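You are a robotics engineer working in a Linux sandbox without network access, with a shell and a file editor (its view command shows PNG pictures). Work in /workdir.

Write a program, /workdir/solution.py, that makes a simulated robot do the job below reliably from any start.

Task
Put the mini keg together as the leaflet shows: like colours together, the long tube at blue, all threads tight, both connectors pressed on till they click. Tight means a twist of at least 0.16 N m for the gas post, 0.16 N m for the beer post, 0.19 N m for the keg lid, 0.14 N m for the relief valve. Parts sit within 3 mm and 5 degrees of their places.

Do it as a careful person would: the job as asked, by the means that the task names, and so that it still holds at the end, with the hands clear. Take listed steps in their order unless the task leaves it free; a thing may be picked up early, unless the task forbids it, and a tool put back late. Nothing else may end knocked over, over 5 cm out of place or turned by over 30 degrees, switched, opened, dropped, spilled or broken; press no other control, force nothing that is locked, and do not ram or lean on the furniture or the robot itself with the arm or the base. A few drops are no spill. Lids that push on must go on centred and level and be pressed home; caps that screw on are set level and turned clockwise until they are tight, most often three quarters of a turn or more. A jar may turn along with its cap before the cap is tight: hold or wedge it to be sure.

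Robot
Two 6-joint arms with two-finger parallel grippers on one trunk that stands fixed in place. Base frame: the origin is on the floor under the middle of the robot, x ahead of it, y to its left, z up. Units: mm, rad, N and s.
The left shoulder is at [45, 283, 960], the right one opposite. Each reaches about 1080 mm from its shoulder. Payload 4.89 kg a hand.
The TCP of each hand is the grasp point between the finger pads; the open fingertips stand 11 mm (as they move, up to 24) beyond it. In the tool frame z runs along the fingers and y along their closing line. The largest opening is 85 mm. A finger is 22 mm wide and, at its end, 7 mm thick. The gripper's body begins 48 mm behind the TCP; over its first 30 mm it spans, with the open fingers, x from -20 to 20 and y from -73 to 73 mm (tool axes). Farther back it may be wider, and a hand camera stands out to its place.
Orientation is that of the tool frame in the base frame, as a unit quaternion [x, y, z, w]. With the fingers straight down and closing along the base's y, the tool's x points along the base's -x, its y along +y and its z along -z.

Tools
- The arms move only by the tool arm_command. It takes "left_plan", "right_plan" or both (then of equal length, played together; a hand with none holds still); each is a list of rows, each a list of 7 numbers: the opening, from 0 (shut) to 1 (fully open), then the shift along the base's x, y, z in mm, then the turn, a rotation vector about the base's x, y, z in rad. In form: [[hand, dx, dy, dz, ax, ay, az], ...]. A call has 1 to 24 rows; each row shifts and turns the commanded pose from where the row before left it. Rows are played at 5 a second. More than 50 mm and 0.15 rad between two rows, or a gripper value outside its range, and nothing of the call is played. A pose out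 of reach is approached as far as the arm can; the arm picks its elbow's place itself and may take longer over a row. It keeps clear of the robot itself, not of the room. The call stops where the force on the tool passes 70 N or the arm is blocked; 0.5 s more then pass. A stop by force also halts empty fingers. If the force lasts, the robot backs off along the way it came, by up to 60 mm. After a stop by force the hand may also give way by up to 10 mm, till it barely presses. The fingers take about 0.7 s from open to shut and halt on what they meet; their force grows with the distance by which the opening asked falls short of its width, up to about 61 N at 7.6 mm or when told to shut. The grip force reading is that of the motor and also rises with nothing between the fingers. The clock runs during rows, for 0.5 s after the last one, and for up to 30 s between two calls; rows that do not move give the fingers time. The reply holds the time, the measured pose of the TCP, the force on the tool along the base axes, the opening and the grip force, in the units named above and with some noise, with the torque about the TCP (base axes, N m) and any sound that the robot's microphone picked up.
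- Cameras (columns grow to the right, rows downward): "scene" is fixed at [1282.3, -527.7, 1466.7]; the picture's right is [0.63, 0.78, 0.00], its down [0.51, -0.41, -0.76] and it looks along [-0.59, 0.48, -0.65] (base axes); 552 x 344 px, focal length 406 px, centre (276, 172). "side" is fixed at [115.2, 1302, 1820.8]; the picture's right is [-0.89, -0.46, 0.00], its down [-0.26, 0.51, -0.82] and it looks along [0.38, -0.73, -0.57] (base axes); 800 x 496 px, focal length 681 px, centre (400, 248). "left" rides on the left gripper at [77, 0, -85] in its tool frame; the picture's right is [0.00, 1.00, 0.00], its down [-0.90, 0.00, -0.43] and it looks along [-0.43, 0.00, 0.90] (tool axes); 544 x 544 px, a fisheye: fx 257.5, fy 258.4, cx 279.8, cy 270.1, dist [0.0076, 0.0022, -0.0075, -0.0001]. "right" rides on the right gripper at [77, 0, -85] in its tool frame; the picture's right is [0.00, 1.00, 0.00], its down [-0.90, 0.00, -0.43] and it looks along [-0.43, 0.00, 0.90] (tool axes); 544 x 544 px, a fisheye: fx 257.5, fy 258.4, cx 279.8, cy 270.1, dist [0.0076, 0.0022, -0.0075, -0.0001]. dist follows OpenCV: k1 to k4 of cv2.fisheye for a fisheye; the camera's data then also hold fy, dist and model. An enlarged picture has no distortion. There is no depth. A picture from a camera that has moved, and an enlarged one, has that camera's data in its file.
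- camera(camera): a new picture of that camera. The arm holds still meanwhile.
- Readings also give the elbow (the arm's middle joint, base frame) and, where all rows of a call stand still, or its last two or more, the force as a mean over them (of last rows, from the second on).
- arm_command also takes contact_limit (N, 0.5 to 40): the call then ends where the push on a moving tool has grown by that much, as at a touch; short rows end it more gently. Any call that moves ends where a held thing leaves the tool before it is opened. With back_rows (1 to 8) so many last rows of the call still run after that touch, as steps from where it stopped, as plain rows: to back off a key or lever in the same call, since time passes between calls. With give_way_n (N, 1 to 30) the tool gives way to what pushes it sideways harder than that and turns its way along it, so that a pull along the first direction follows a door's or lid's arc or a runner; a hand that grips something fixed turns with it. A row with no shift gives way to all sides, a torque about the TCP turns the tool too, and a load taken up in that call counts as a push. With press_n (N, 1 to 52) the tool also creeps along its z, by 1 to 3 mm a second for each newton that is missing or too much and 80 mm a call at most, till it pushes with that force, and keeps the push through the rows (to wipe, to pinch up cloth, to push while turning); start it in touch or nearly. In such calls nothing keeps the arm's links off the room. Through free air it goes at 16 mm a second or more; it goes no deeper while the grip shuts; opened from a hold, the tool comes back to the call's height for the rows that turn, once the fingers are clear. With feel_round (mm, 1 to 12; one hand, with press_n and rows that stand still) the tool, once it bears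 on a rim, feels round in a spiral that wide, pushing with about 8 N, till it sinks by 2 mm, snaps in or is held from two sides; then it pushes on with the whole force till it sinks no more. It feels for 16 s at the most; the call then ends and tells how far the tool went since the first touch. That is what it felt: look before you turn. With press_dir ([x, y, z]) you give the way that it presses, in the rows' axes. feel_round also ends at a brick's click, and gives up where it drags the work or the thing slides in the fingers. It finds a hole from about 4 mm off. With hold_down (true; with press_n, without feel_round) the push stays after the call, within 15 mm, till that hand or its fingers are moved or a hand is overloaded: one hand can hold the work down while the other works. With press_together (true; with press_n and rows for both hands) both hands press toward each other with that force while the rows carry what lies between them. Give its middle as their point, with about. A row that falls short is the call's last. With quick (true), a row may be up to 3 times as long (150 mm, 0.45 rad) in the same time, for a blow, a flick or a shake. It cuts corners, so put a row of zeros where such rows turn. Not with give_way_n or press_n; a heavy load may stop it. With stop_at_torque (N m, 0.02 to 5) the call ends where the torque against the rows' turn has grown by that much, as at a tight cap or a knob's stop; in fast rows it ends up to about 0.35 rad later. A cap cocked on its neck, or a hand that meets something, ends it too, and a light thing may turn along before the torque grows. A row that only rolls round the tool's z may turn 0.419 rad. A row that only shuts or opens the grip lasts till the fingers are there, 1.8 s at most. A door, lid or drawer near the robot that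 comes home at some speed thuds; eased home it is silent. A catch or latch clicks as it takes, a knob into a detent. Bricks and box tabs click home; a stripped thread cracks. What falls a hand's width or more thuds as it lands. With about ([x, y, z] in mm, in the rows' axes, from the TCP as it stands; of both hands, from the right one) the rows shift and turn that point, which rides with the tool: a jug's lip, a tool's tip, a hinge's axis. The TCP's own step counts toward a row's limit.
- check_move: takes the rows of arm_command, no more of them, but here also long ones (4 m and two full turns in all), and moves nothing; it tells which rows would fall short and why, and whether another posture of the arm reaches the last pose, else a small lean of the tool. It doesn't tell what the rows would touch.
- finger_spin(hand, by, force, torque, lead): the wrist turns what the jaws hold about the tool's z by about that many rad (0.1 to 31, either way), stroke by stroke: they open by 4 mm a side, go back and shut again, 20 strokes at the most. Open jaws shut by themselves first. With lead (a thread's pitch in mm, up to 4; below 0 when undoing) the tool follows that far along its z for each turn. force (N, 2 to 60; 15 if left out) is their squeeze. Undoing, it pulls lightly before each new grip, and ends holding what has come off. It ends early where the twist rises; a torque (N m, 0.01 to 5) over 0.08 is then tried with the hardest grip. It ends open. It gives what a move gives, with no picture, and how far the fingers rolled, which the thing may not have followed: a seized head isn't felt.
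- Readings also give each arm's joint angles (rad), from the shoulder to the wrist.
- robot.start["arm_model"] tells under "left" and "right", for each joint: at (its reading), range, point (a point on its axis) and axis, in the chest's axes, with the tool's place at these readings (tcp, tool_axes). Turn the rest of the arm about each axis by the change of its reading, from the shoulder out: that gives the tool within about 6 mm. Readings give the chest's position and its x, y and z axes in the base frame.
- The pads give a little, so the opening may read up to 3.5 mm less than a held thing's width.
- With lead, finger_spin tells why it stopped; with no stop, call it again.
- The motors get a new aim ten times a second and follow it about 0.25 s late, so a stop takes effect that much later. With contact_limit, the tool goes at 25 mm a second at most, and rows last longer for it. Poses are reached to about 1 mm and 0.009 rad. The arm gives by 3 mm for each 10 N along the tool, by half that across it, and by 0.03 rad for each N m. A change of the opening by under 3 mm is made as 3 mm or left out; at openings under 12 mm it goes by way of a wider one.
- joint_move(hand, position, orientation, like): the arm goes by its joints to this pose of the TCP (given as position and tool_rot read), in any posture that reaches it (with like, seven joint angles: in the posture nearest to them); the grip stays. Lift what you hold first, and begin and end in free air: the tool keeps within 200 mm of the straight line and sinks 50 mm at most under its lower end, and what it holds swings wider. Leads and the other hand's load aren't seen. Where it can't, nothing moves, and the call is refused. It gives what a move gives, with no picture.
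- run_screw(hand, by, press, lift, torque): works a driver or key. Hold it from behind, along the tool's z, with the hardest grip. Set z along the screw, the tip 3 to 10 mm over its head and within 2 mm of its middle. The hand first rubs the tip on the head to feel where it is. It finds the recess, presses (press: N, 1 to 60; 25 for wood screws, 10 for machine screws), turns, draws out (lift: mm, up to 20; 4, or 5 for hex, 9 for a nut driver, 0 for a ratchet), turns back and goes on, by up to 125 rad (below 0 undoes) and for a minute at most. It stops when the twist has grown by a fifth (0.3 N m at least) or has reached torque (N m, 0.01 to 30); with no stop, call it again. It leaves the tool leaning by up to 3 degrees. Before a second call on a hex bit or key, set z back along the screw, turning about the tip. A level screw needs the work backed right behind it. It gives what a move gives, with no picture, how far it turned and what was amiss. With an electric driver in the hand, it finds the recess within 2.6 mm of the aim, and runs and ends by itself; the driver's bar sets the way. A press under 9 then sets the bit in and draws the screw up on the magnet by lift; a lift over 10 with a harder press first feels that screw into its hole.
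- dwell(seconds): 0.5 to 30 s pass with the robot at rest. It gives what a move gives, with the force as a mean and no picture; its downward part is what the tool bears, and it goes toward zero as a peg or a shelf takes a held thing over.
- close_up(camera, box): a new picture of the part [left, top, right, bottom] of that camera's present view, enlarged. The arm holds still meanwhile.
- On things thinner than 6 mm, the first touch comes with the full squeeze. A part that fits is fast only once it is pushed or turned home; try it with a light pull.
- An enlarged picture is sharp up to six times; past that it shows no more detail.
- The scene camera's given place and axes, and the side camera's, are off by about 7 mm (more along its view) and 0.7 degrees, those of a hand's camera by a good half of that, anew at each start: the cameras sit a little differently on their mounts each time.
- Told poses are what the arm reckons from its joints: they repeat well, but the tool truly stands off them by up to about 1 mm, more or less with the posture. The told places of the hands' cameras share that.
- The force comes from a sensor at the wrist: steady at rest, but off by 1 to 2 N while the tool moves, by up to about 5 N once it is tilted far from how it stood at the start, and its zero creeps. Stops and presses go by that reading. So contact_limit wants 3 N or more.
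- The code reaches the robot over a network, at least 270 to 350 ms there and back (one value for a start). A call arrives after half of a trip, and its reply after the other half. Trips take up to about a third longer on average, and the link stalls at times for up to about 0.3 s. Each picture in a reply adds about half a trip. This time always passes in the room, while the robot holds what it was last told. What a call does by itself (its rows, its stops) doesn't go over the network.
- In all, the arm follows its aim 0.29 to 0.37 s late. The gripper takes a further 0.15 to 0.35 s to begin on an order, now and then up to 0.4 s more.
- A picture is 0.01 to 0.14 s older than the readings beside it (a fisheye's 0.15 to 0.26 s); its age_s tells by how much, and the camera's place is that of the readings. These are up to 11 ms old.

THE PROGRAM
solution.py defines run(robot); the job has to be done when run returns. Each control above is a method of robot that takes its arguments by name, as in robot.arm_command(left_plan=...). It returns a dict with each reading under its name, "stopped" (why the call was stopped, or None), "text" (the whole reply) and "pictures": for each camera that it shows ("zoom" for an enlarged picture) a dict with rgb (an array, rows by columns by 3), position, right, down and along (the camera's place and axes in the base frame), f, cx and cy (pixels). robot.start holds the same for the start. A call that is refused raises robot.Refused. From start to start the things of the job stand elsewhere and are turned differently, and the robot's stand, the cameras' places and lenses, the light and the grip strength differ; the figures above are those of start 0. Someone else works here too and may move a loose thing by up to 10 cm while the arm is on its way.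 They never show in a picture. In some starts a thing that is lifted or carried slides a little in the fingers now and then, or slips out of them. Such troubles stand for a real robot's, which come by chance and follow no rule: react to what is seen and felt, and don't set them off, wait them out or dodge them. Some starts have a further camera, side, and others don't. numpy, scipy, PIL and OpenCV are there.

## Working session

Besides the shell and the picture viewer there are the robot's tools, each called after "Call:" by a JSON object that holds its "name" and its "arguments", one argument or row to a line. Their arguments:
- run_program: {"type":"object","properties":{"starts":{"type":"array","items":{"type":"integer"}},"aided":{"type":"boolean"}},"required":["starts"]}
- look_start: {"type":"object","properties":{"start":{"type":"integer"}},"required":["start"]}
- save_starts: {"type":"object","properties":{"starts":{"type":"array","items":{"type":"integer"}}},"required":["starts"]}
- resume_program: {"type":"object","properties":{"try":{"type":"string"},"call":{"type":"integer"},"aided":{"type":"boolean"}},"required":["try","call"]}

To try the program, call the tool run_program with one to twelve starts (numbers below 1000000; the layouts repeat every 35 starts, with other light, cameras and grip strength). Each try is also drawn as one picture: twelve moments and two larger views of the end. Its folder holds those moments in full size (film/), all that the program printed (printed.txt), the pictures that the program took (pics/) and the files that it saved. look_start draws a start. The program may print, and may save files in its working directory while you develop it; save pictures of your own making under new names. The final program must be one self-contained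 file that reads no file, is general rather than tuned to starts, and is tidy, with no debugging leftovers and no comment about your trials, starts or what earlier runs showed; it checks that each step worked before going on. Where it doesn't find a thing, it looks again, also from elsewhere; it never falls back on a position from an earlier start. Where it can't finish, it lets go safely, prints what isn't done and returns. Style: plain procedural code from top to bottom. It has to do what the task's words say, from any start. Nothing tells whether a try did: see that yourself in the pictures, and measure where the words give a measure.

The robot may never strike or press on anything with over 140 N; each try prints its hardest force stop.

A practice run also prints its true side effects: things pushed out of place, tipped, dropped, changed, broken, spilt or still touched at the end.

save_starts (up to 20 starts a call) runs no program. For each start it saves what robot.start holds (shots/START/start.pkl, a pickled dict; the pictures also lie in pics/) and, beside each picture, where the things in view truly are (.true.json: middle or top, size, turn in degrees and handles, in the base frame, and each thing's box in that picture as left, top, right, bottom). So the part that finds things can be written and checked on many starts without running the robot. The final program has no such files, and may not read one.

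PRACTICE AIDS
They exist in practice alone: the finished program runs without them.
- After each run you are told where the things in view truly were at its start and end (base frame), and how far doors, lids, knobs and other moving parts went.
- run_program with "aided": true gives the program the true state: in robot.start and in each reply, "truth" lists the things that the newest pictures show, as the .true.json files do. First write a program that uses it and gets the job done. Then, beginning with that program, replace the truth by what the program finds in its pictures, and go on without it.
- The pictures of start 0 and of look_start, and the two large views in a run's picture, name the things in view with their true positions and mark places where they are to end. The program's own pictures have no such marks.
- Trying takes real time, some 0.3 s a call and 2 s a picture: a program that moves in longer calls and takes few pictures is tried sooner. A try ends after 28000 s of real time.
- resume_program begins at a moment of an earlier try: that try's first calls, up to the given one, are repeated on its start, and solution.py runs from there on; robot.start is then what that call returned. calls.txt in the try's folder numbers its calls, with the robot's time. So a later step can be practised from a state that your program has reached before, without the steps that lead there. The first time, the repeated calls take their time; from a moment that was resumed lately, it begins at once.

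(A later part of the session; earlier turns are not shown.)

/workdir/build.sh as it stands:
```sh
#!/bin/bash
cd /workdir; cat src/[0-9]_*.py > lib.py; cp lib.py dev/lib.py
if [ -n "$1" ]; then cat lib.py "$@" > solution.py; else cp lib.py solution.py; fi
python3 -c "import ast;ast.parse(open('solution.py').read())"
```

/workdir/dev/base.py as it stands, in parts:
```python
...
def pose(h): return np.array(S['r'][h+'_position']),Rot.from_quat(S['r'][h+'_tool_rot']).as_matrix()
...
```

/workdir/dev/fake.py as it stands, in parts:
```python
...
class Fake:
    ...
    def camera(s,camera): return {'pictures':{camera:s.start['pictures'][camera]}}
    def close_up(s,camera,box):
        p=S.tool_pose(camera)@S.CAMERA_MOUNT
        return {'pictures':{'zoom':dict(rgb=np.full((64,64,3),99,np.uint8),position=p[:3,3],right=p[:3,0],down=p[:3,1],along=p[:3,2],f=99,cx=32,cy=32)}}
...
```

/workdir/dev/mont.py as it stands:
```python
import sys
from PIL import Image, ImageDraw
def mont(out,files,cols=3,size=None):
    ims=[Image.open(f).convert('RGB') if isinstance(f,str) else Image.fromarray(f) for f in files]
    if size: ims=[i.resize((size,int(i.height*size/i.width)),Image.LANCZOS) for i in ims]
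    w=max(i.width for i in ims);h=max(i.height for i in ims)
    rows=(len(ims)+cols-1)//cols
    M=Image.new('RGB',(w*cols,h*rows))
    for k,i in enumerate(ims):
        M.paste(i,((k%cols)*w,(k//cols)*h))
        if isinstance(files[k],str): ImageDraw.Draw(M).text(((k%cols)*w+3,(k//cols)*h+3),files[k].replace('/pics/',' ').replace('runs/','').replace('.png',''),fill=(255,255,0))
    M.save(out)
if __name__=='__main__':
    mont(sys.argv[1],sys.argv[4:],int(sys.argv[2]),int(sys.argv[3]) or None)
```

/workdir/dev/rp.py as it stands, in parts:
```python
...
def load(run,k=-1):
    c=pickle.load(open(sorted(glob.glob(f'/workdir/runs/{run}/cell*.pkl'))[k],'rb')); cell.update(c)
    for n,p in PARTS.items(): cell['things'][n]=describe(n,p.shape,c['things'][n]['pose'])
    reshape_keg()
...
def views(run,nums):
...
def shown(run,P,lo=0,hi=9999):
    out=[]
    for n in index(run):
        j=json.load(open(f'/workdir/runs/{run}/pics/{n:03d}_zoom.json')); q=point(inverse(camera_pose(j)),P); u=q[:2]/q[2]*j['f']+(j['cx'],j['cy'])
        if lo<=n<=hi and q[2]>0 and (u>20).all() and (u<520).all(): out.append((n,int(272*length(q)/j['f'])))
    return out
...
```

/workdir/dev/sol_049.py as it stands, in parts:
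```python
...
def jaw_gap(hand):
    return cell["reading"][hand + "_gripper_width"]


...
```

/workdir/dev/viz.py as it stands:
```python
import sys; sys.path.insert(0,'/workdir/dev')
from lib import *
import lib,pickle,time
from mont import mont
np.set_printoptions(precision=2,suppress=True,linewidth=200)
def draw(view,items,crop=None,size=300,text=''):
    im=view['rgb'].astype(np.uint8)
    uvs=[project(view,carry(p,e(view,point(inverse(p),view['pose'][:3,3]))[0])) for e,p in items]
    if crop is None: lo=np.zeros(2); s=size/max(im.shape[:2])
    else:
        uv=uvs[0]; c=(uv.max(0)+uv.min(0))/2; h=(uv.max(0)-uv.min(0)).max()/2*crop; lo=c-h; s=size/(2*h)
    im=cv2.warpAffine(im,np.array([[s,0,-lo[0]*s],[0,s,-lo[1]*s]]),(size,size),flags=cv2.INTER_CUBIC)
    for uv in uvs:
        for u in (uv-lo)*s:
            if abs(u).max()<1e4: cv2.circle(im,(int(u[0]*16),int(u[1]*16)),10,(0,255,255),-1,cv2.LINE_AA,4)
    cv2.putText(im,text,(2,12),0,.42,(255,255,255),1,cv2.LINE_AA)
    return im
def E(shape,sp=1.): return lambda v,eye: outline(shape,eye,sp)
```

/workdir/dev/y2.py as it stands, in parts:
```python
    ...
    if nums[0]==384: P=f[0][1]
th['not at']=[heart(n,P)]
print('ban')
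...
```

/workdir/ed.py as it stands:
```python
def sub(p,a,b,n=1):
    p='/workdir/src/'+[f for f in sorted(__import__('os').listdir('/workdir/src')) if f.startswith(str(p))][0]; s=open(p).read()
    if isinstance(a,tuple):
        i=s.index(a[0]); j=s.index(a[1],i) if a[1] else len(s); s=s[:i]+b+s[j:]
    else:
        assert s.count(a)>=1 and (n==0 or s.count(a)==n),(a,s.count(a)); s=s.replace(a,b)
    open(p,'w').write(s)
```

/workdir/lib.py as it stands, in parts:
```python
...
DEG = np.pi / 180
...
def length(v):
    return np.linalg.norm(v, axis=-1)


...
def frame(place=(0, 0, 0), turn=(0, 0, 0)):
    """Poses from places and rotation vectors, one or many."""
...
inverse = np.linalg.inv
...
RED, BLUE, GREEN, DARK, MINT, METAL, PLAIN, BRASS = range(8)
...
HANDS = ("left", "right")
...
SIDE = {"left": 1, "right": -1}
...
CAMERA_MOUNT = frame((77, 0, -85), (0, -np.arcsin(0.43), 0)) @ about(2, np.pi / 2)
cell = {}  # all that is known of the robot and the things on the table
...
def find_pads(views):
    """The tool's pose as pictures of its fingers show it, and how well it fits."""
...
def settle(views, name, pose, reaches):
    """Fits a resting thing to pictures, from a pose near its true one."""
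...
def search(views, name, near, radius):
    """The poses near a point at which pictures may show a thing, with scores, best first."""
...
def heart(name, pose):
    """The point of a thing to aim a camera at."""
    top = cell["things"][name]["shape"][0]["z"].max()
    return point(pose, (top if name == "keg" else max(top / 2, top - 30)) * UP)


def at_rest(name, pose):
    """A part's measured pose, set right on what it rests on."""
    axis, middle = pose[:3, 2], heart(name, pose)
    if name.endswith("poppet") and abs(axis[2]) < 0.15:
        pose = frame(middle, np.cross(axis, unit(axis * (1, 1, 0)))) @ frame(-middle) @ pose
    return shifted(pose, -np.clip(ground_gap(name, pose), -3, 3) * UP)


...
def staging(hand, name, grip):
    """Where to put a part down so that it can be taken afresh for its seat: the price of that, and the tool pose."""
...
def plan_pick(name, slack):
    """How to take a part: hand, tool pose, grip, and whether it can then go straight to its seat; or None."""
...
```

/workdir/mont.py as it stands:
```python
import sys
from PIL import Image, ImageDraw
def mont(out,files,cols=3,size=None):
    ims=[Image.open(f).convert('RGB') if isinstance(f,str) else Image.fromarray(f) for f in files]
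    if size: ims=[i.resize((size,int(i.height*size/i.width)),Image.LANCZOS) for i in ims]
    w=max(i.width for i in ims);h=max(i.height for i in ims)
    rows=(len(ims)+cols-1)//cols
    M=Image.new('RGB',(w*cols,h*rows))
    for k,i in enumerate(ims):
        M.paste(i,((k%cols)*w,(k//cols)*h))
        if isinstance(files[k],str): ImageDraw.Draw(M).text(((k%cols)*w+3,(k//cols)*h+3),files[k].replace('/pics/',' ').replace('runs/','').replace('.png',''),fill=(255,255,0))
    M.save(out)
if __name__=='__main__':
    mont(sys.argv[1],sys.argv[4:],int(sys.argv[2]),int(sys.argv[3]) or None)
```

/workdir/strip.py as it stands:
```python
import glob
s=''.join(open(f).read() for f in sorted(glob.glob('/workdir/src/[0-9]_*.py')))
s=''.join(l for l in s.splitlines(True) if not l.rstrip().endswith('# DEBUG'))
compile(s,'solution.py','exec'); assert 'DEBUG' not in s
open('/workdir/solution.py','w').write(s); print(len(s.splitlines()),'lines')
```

```bash
cd /workdir && cat ed.py && cat > /tmp/e.py <<'EOF'
import sys; sys.path.insert(0,'/workdir')
from ed import sub
sub(4,'''    paint = RED if name.startswith("gas") else BLUE
    return {"keg"''','''    thing, paint = cell["things"][name], RED if name.startswith("gas") else BLUE
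    handled = "lost at" in thing or bool(thing["put at"])
    return {"keg"''')
sub(4,'''"post": [(tilt, 0, paint) for tilt in (0, 90, 110)],''','''"post": [(tilt, 0, paint) for tilt in (0, 90, 110)] + [(180, 0, METAL)] * handled,''')
sub(4,'''if tilt == 0 or "lost at" in cell["things"][name]],''','''if tilt == 0 or "lost at" in thing],''')
sub(4,'''            }[cell["things"][name]["kind"]]''','''            }[thing["kind"]]''')
sub(4,'''    """Fits a guess to the pictures; gives its score and its pose."""''','''    """Fits a guess to the pictures; gives its score and its pose. A place where the jaws twice found nothing is out."""''')
sub(4,'''    if any(length(heart(name, pose) - place) < 6 for place in thing["not at"]):''','''    if sum(length(heart(name, pose) - place) < 6 for place in thing["not at"]) > 1:''')
EOF
python3 /tmp/e.py && ./build.sh && cat > dev/y3.py <<'EOF'
from rp import *
import rp
run='049_start186'
load('043_start151',0)
rp.index=lambda run:{n:('right',85,0) for n in range(999)}
cell['things']['keg']['pose'][:2,3]=(771,-52)
for o in ('short tube','long tube','gas poppet','beer poppet','gas post'): cell['things'][o]['pose']=cell['things'][o]['last seen']=None
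n='beer post'; th=cell['things'][n]; th['put at']=[np.array([845,-279,770.])]
P=frame((845,-279,749)); out=[]
print(shown(run,np.array([845,-279,770.]),496))
for nums,rad in (((501,503),65),((505,507),200),((509,511),65)):
    V=views(run,nums); th['pose']=P if rad<100 else None
    f=search(V,n,heart(n,P),rad)
    print(nums,[(round(s,3),heart(n,p).round(1),p[:3,2],round(settle(V,n,p,(1.5,.7))[1],2)) for s,p in f[:2]])
    out+=[draw(v,[(E(th['shape'],2),f[0][1])],None,260,str(v['n'])) for v in V]
    if nums[0]==501: Q=at_rest(n,settle(V,n,f[0][1],(1.5,.7))[0])
mont('/workdir/pics/m.png',out,6)
th['pose']=Q
c=pickle.load(open('/workdir/runs/043_start151/cell0088.pkl','rb')); cell['reading']=c['reading']
t=time.time(); pl=plan_pick(n,10); print(time.time()-t)
hand,tool,grip,suits=pl; print(hand,grip['tilt']/DEG,grip['width'],grip['price'],suits,tool[:3,2])
pr,tl=staging(hand,n,dict(grip,pose=inverse(tool)@Q)); print(pr,tl[:3,2],(tl@inverse(tool)@Q)[:3,2:].T)
EOF
export OMP_NUM_THREADS=1 OPENBLAS_NUM_THREADS=1; cd dev && python3 y3.py; python3 y2.py | tail -3
```

```text
def sub(p,a,b,n=1):
    p='/workdir/src/'+[f for f in sorted(__import__('os').listdir('/workdir/src')) if f.startswith(str(p))][0]; s=open(p).read()
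    if isinstance(a,tuple):
        i=s.index(a[0]); j=s.index(a[1],i) if a[1] else len(s); s=s[:i]+b+s[j:]
    else:
        assert s.count(a)>=1 and (n==0 or s.count(a)==n),(a,s.count(a)); s=s.replace(a,b)
    open(p,'w').write(s)
(407, 409) [(np.float64(0.172), array([ 883.8, -200.2,  755.9]), array([-0.68,  0.73, -0.02]), 0.29), (np.float64(0.025), array([ 869.5, -191.1,  763.1]), array([0., 0., 1.]), 0.08)]
(411, 413) [(np.float64(0.326), array([ 883.9, -201. ,  757.6]), array([-0.68,  0.74, -0.02]), 0.42), (np.float64(0.016), array([ 874.5, -189.6,  749.3]), array([ 0.65, -0.57, -0.5 ]), 0.11)]
(415, 417) [(np.float64(0.276), array([ 883.2, -203.7,  752.7]), array([-0.68,  0.73,  0.03]), 0.32), (np.float64(0.018), array([ 874.2, -194.6,  755.4]), array([ 0.69, -0.63, -0.35]), 0.07)]Traceback (most recent call last):
  File "/workdir/dev/y3.py", line 10, in <module>
    print(shown(run,np.array([845,-279,770.]),496))
          ~~~~~^^^^^^^^^^^^^^^^^^^^^^^^^^^^^^^^^^^
  File "/workdir/dev/rp.py", line 28, in shown
    j=json.load(open(f'/workdir/runs/{run}/pics/{n:03d}_zoom.json')); q=point(inverse(camera_pose(j)),P); u=q[:2]/q[2]*j['f']+(j['cx'],j['cy'])
                ~~~~^^^^^^^^^^^^^^^^^^^^^^^^^^^^^^^^^^^^^^^^^^^^^^^
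FileNotFoundError: [Errno 2] No such file or directory: '/workdir/runs/049_start186/pics/000_zoom.json'
```

View /workdir/pics/m.png

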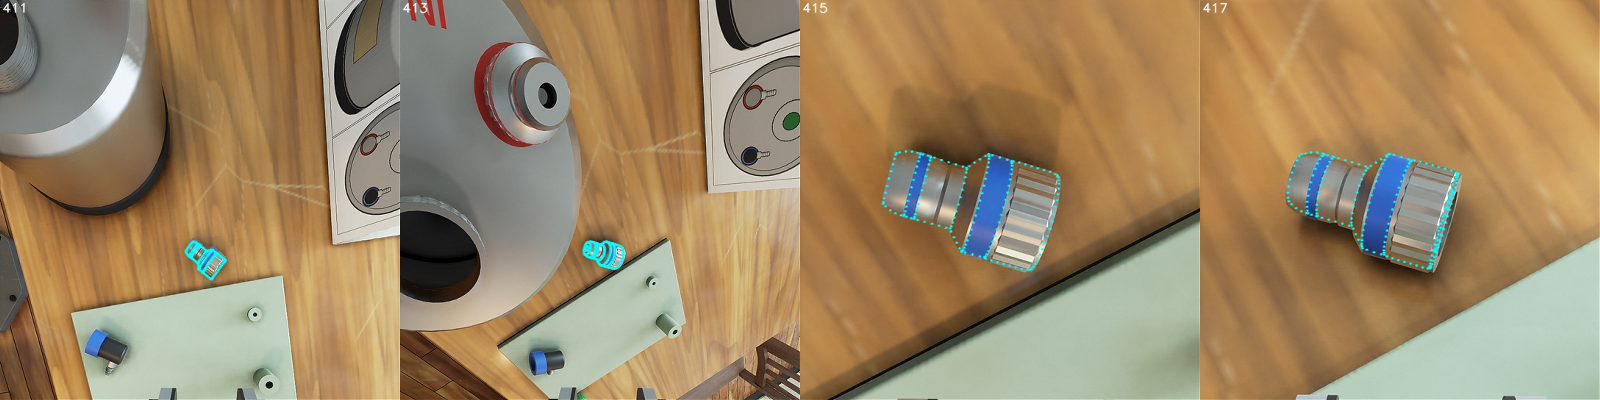

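```bash
cd /workdir/dev && sed -i '/^print(shown/d' y3.py && export OMP_NUM_THREADS=1 OPENBLAS_NUM_THREADS=1 && python3 y3.py
```

```text
(501, 503) [(np.float64(0.09), array([ 856.4, -284.1,  772.9]), array([ 0.,  0., -1.]), 0.21), (np.float64(0.069), array([ 842. , -268.8,  774.9]), array([ 0.,  0., -1.]), 0.19)]
(505, 507) [(np.float64(0.34), array([ 856.7, -279.5,  772.6]), array([ 0.,  0., -1.]), 0.38), (np.float64(0.029), array([ 754.9, -410.7,  761.4]), array([-0.,  0.,  1.]), 0.06)]
(509, 511) [(np.float64(0.133), array([ 853. , -286.2,  770.6]), array([-0., -0., -1.]), 0.23), (np.float64(0.018), array([ 860.1, -272.7,  761.5]), array([-0.45, -0.87, -0.2 ]), 0.06)]Traceback (most recent call last):
  File "/workdir/dev/y3.py", line 18, in <module>
    c=pickle.load(open('/workdir/runs/043_start151/cell0088.pkl','rb')); cell['reading']=c['reading']
                                                                                         ~^^^^^^^^^^^
KeyError: 'reading'
```

View /workdir/pics/m.png

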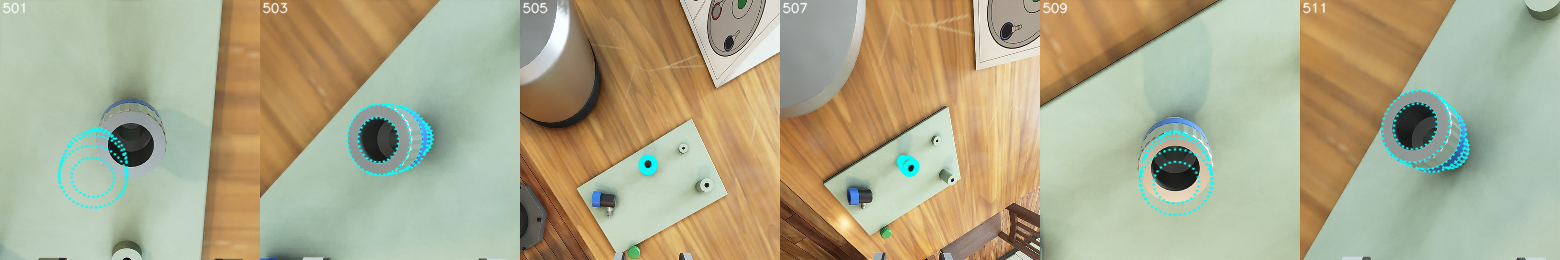

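```bash
cd /workdir/dev && cat >> rp.py <<'EOF'
def recalibrate(run,hand,nums):
    import rp
    old=rp.index; rp.index=lambda run:{nums[0]:(hand,17,0),nums[1]:(hand,85,0)}
    cell['mount'][hand]=CAMERA_MOUNT; V=views(run,nums); rp.index=old
    for v in V: v['pose']=V[0]['tool']@inverse(v['tool'])@v['pose']; v['free'][:]=1
    seen,match=find_pads(V); cell['mount'][hand]=inverse(seen)@V[0]['tool']@CAMERA_MOUNT
    return match
EOF
sed -i "s/^cell\['things'\]\['keg'\]\['pose'\]\[:2,3\]=(771,-52)/&; print('cal',recalibrate(run,'right',(14,18)))/" y3.py y2.py
python3 - <<'EOF'
s=open('y3.py').read()
s=s.replace("c=pickle.load(open('/workdir/runs/043_start151/cell0088.pkl','rb')); cell['reading']=c['reading']",
"cell['reading']={'chest position':[0,0,960],**{h+'_position':[440,440*SIDE[h],1110] for h in HANDS},**{h+'_tool_rot':[0,1,0,0] for h in HANDS},**{h+'_gripper_width':85 for h in HANDS}}")
open('y3.py','w').write(s)
EOF
export OMP_NUM_THREADS=1 OPENBLAS_NUM_THREADS=1 && python3 y3.py; python3 y2.py
```

```text
cal 0.4164490068571456
(501, 503) [(np.float64(0.31), array([ 846.3, -278.4,  770.9]), array([ 0.,  0., -1.]), 0.35), (np.float64(0.008), array([ 848.8, -280.8,  756.8]), array([-0.97,  0.25,  0.06]), 0.05)]
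(505, 507) [(np.float64(0.35), array([ 845.9, -279.8,  768.9]), array([ 0., -0., -1.]), 0.39), (np.float64(0.016), array([ 823.2, -407.6,  763. ]), array([ 0., -0., -1.]), 0.06)]
(509, 511) [(np.float64(0.349), array([ 845.9, -278.7,  770.3]), array([ 0.,  0., -1.]), 0.42), (np.float64(0.009), array([ 845.4, -286.3,  756.9]), array([ 0.38,  0.92, -0.09]), 0.05)]
5.860740423202515
right 150.0 27.4 0.5555555555555556 False [ 0.5  -0.06 -0.86]
3.1360086005174517 [ 0.75 -0.43 -0.5 ] [[   0.87   -0.5    -0.  ]
 [ 801.64 -349.52  763.29]]
cal 0.4164490068571456
(384, 386) [(np.float64(0.362), array([ 869.1, -200.8,  752.7]), array([-0.81,  0.59, -0.  ]))]
(407, 409) [(np.float64(0.396), array([ 873.8, -202.3,  752.6]), array([-0.68,  0.73, -0.  ]))]
(415, 417) [(np.float64(0.416), array([ 873.7, -202.5,  751.4]), array([-0.68,  0.73, -0.  ]))]
ban
(407, 409) [(np.float64(0.396), array([ 873.8, -202.3,  752.6]), array([-0.68,  0.73, -0.  ]), 0.46), (np.float64(0.028), array([ 868.7, -190.9,  757.3]), array([ 0.72, -0.67, -0.21]), 0.1)]
(411, 413) [(np.float64(0.367), array([ 873.6, -203.1,  751. ]), array([-0.68,  0.73, -0.01]), 0.42), (np.float64(0.03), array([ 864.9, -194.8,  756.7]), array([ 0.68, -0.7 , -0.24]), 0.11)]
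(415, 417) [(np.float64(0.416), array([ 873.7, -202.5,  751.4]), array([-0.68,  0.73, -0.  ]), 0.49), (np.float64(0.019), array([ 864.6, -193. ,  753.5]), array([ 0.7 , -0.63, -0.33]), 0.06)]
```

View /workdir/pics/m.png

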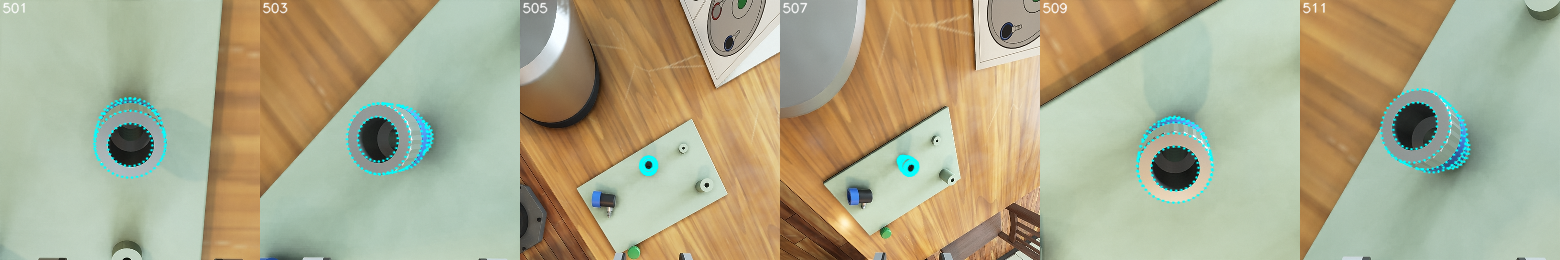

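```bash
cd /workdir && sed -i "s/^th\['not at'\]=\[heart(n,P)\]/th['not at']=[heart(n,P)]*2/" dev/y2.py && (cd dev; export OMP_NUM_THREADS=1 OPENBLAS_NUM_THREADS=1; python3 y2.py | tail -3) && cat > solution.py <<'EOF'
def run(robot):
    r = robot.start
    print({k: v for k, v in r.items() if k.startswith("right") or k in ("stopped", "truth")})
    r = robot.close_up(camera="right", box=[180, 250, 380, 450])
    print(r.get("truth"))
    r = robot.camera(camera="right")
EOF
```

```text
(407, 409) [(np.float64(0.147), array([ 880.8, -209.8,  753. ]), array([ 0.68, -0.73, -0.  ]), 0.23), (np.float64(0.028), array([ 868.7, -190.9,  757.3]), array([ 0.72, -0.67, -0.21]), 0.1)]
(411, 413) [(np.float64(0.146), array([ 880.4, -210.1,  753.9]), array([ 0.69, -0.72,  0.06]), 0.24), (np.float64(0.047), array([ 865.3, -196.2,  753.9]), array([ 0.76, -0.65,  0.  ]), 0.12)]
(415, 417) [(np.float64(0.184), array([ 880.8, -210.1,  751.8]), array([ 0.68, -0.73,  0.  ]), 0.26), (np.float64(0.019), array([ 864.6, -193. ,  753.5]), array([ 0.7 , -0.63, -0.33]), 0.06)]
```

Call:
{"name": "resume_program", "arguments": {
  "try": "049_start186",
  "call": 344,
  "aided": true
}}

```text
start 186: the program ran to its end; ended at 776 s after 2 calls; force stops 0; side effects: wj beer post is still touched; picture: runs/050_start186/film.png
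truly, at the start (base frame, mm): mini keg middle [852.0, -36.0, 817.0], turned 149.0 degrees; short dip tube middle [935.0, 319.0, 770.0], turned -73.0 degrees; poppet middle [938.0, 270.0, 754.0], turned 31.0 degrees; long dip tube middle [920.0, -360.0, 819.0], turned -90.0 degrees; poppet middle [753.0, -224.0, 745.0], turned 1.0 degrees; gas post middle [828.0, 295.0, 762.0], turned -160.0 degrees; gas connector middle [722.0, 368.0, 756.0], turned -159.0 degrees; beer post middle [868.0, -201.0, 753.0], turned -126.0 degrees; beer connector middle [735.0, -297.0, 760.0], turned -111.0 degrees; keg lid middle [918.0, 193.0, 762.0], turned -42.0 degrees; relief valve middle [736.0, -410.0, 753.0], turned 168.0 degrees
truly, at the end (base frame, mm): mini keg middle [771.0, -52.0, 817.0], turned 149.0 degrees; short dip tube middle [829.0, -45.0, 875.0], turned 101.0 degrees; poppet middle [829.0, -44.0, 906.0], turned 137.0 degrees; long dip tube middle [750.0, 3.0, 826.0], turned 8.0 degrees; poppet middle [750.0, 2.0, 906.0], turned -8.0 degrees; gas post middle [829.0, -44.0, 908.0], turned 52.0 degrees; gas connector middle [723.0, 368.0, 756.0], turned -159.0 degrees; beer post middle [871.0, -200.0, 752.0], turned -112.0 degrees; beer connector middle [735.0, -297.0, 760.0], turned -111.0 degrees; keg lid middle [918.0, 193.0, 761.0], turned -42.0 degrees; relief valve middle [736.0, -410.0, 753.0], turned 168.0 degrees; beer fitting board middle [830.0, -320.0, 762.0], turned -90.0 degrees; mini keg leaflet middle [1125.0, -8.0, 873.0], turned -92.0 degrees
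truly, parts that move: kitchen scale tare button slides from 0 (shut) to 2 (open) mm: -0 at the start, -0 to -0 on the way, -0 at the end; pizza box left side turns from 90 (shut) to 0 (open) degrees: 0 at the start, 0 to 0 on the way, 0 at the end
.0, 25.0, 26.0], 'yaw': 168.0, 'tilt': 0, 'foot_top_z': [740.0, 766.0]}, {'name': 'beer fitting board', 'centre': [830.0, -320.0, 762.0], 'size': [160.0, 260.0, 44.0], 'yaw': -90.0, 'tilt': 0, 'foot_top_z': [740.0, 784.0]}, {'name': 'mini keg leaflet', 'centre': [1125.0, -8.0, 873.0], 'size': [420.0, 193.0, 265.0], 'yaw': -92.0, 'tilt': 0, 'foot_top_z': [740.0, 1005.0]}, {'name': 'griddle', 'centre': [940.0, -210.0, 390.0], 'size': [170.0, 320.0, 10.0], 'yaw': -90.0, 'tilt': 0, 'foot_top_z': [385.0, 395.0]}]}
[{'name': 'mini keg', 'centre': [771.0, -52.0, 817.0], 'size': [174.0, 174.0, 154.0], 'yaw': 149.0, 'tilt': 0, 'foot_top_z': [740.0, 894.0]}, {'name': 'short dip tube', 'centre': [829.0, -45.0, 875.0], 'size': [14.0, 12.0, 43.0], 'yaw': 101.0, 'tilt': 0, 'foot_top_z': [854.0, 897.0]}, {'name': 'poppet', 'centre': [829.0, -44.0, 906.0], 'size': [9.0, 9.0, 30.0], 'yaw': 137.0, 'tilt': 0, 'foot_top_z': [891.0, 921.0]}, {'name': 'long dip tube', 'centre': [750.0, 3.0, 826.0], 'size': [14.0, 12.0, 141.0], 'yaw': 8.0, 'tilt': 0, 'foot_top_z': [756.0, 897.0]}, {'name': 'poppet', 'centre': [750.0, 2.0, 906.0], 'size': [9.0, 9.0, 30.0], 'yaw': -8.0, 'tilt': 0, 'foot_top_z': [891.0, 921.0]}, {'name': 'gas post', 'centre': [829.0, -44.0, 908.0], 'size': [27.0, 27.0, 43.0], 'yaw': 52.0, 'tilt': 0, 'foot_top_z': [886.0, 929.0]}, {'name': 'gas connector', 'centre': [723.0, 368.0, 756.0], 'size': [31.0, 50.0, 42.0], 'yaw': -159.0, 'tilt': 81, 'foot_top_z': [733.0, 780.0]}, {'name': 'beer post', 'centre': [871.0, -200.0, 752.0], 'size':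 [27.0, 27.0, 43.0], 'yaw': -112.0, 'tilt': 102, 'foot_top_z': [730.0, 774.0]}, {'name': 'beer connector', 'centre': [735.0, -297.0, 760.0], 'size': [31.0, 50.0, 42.0], 'yaw': -111.0, 'tilt': 95, 'foot_top_z': [736.0, 784.0]}, {'name': 'keg lid', 'centre': [918.0, 193.0, 761.0], 'size': [58.0, 58.0, 30.0], 'yaw': -42.0, 'tilt': 14, 'foot_top_z': [737.0, 786.0]}, {'name': 'relief valve', 'centre': [736.0, -410.0, 753.0], 'size': [25.0, 25.0, 26.0], 'yaw': 168.0, 'tilt': 0, 'foot_top_z': [740.0, 766.0]}, {'name': 'beer fitting board', 'centre': [830.0, -320.0, 762.0], 'size': [160.0, 260.0, 44.0], 'yaw': -90.0, 'tilt': 0, 'foot_top_z': [740.0, 784.0]}, {'name': 'mini keg leaflet', 'centre': [1125.0, -8.0, 873.0], 'size': [420.0, 193.0, 265.0], 'yaw': -92.0, 'tilt': 0, 'foot_top_z': [740.0, 1005.0]}, {'name': 'griddle', 'centre': [940.0, -210.0, 390.0], 'size': [170.0, 320.0, 10.0], 'yaw': -90.0, 'tilt': 0, 'foot_top_z': [385.0, 395.0]}]
```

```bash
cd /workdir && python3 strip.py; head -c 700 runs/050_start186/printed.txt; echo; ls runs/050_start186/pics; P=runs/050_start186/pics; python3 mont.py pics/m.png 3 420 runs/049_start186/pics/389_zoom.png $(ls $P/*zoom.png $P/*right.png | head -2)
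```

```text
2375 lines
{'stopped': 'stopped in row 3 (right hand): the held thing left the tool; the commanded pose is now the measured one', 'right_position': [845.8, -199.1, 775.4], 'right_tool_rot': [0.323, 0.907, 0.218, 0.16], 'right_wrist_force': [-1.8, -0.7, 1.6], 'right_mean force': [-2.06, -0.75, 2.19], 'right_wrist_torque': [0.08, -0.2, -0.01], 'right_gripper_width': 7.7, 'right_gripper_force': 0.2, 'right_joint angles': [0.023, 0.895, 0.0, 1.506, 2.875, 1.283, 0.775], 'right_elbow': [390.9, -405.1, 1225.9], "right joints allow a turn about the tool's z of": [2.269, -3.84], 'truth': [{'name': 'mini keg', 'centre': [771.0, -52.0, 817.0], 'size': [174.0, 174.0, 154.0], 'yaw': 149.0, 'tilt': 0, 'foot_top_z':
394_zoom.json
394_zoom.png
395_right.json
395_right.png
```

View /workdir/pics/m.png

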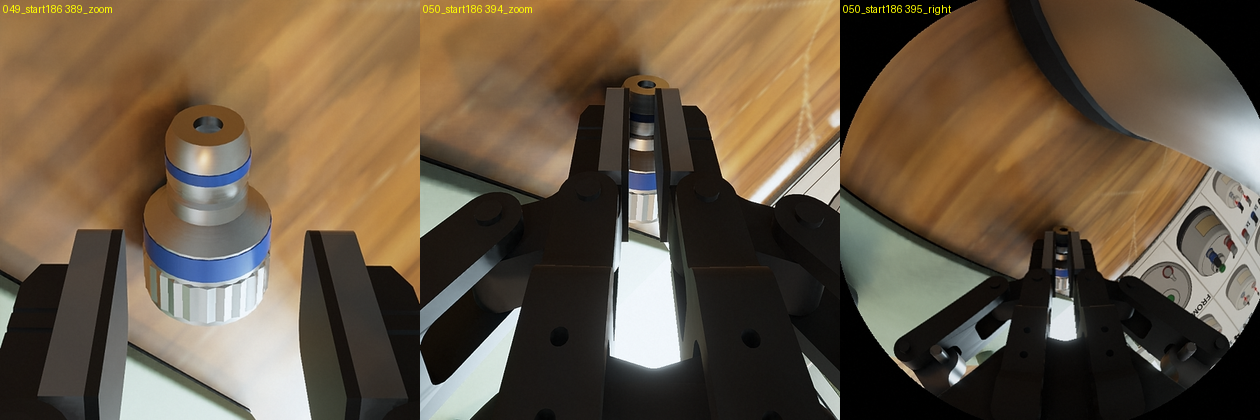

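```bash
cd /workdir && cat > /tmp/e.py <<'EOF'
import sys; sys.path.insert(0,'/workdir')
from ed import sub
sub(6,'''    if jaw_gap(hand) < max(grip["width"] - 7, 2):''','''    if jaw_gap(hand) < max(grip["width"] - 7, 2) and not cell["reading"]["stopped"]:''')
EOF
python3 /tmp/e.py && ./build.sh && export OMP_NUM_THREADS=1 OPENBLAS_NUM_THREADS=1 && timeout 550 python3 dev/fake.py 024_start23/cell0085.pkl | tail -3; python3 strip.py; awk 'length>130' solution.py | wc -l; diff dev/sol_049.py solution.py; cp solution.py dev/sol_051.py
```

```text
2375 lines
0
976c976,977
<     paint = RED if name.startswith("gas") else BLUE
---
>     thing, paint = cell["things"][name], RED if name.startswith("gas") else BLUE
>     handled = "lost at" in thing or bool(thing["put at"])
980,981c981,982
<             "post": [(tilt, 0, paint) for tilt in (0, 90, 110)],
<             "lid": [(tilt, 0, METAL) for tilt in (0, 90, 155) if tilt == 0 or "lost at" in cell["things"][name]],
---
>             "post": [(tilt, 0, paint) for tilt in (0, 90, 110)] + [(180, 0, METAL)] * handled,
>             "lid": [(tilt, 0, METAL) for tilt in (0, 90, 155) if tilt == 0 or "lost at" in thing],
985c986
<             }[cell["things"][name]["kind"]]
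---
>             }[thing["kind"]]
1123c1124
<     """Fits a guess to the pictures; gives its score and its pose."""
---
>     """Fits a guess to the pictures; gives its score and its pose. A place where the jaws twice found nothing is out."""
1126c1127
<     if any(length(heart(name, pose) - place) < 6 for place in thing["not at"]):
---
>     if sum(length(heart(name, pose) - place) < 6 for place in thing["not at"]) > 1:
1590c1591
<     if jaw_gap(hand) < max(grip["width"] - 7, 2):
---
>     if jaw_gap(hand) < max(grip["width"] - 7, 2) and not cell["reading"]["stopped"]:Traceback (most recent call last):
  File "/workdir/dev/fake.py", line 46, in <module>
    else: S.run(Fake())
          ~~~~~^^^^^^^^
  File "/workdir/solution.py", line 2411, in run
    assemble(remaining)
    ~~~~~~~~^^^^^^^^^^^
  File "/workdir/solution.py", line 2384, in assemble
    bring(name)
    ~~~~~^^^^^^
  File "/workdir/solution.py", line 2315, in bring
    if deliver(name) and rests_squarely(name):
       ~~~~~~~^^^^^^
  File "/workdir/solution.py", line 2227, in deliver
    print(name, cell["robot"].n, cell["reading"]["time_s"])  # DEBUG
                ^^^^^^^^^^^^^^^
AttributeError: 'Fake' object has no attribute 'n'
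```

```bash
cd /workdir && cmp solution.py dev/sol_051.py && export OMP_NUM_THREADS=1 OPENBLAS_NUM_THREADS=1 && timeout 550 python3 dev/fake.py 024_start23/cell0085.pkl | tail -3
```

```text
The valve has taken a twist of 0.30 N m.
The keg is put together.
sim time 679.7000000000018
```

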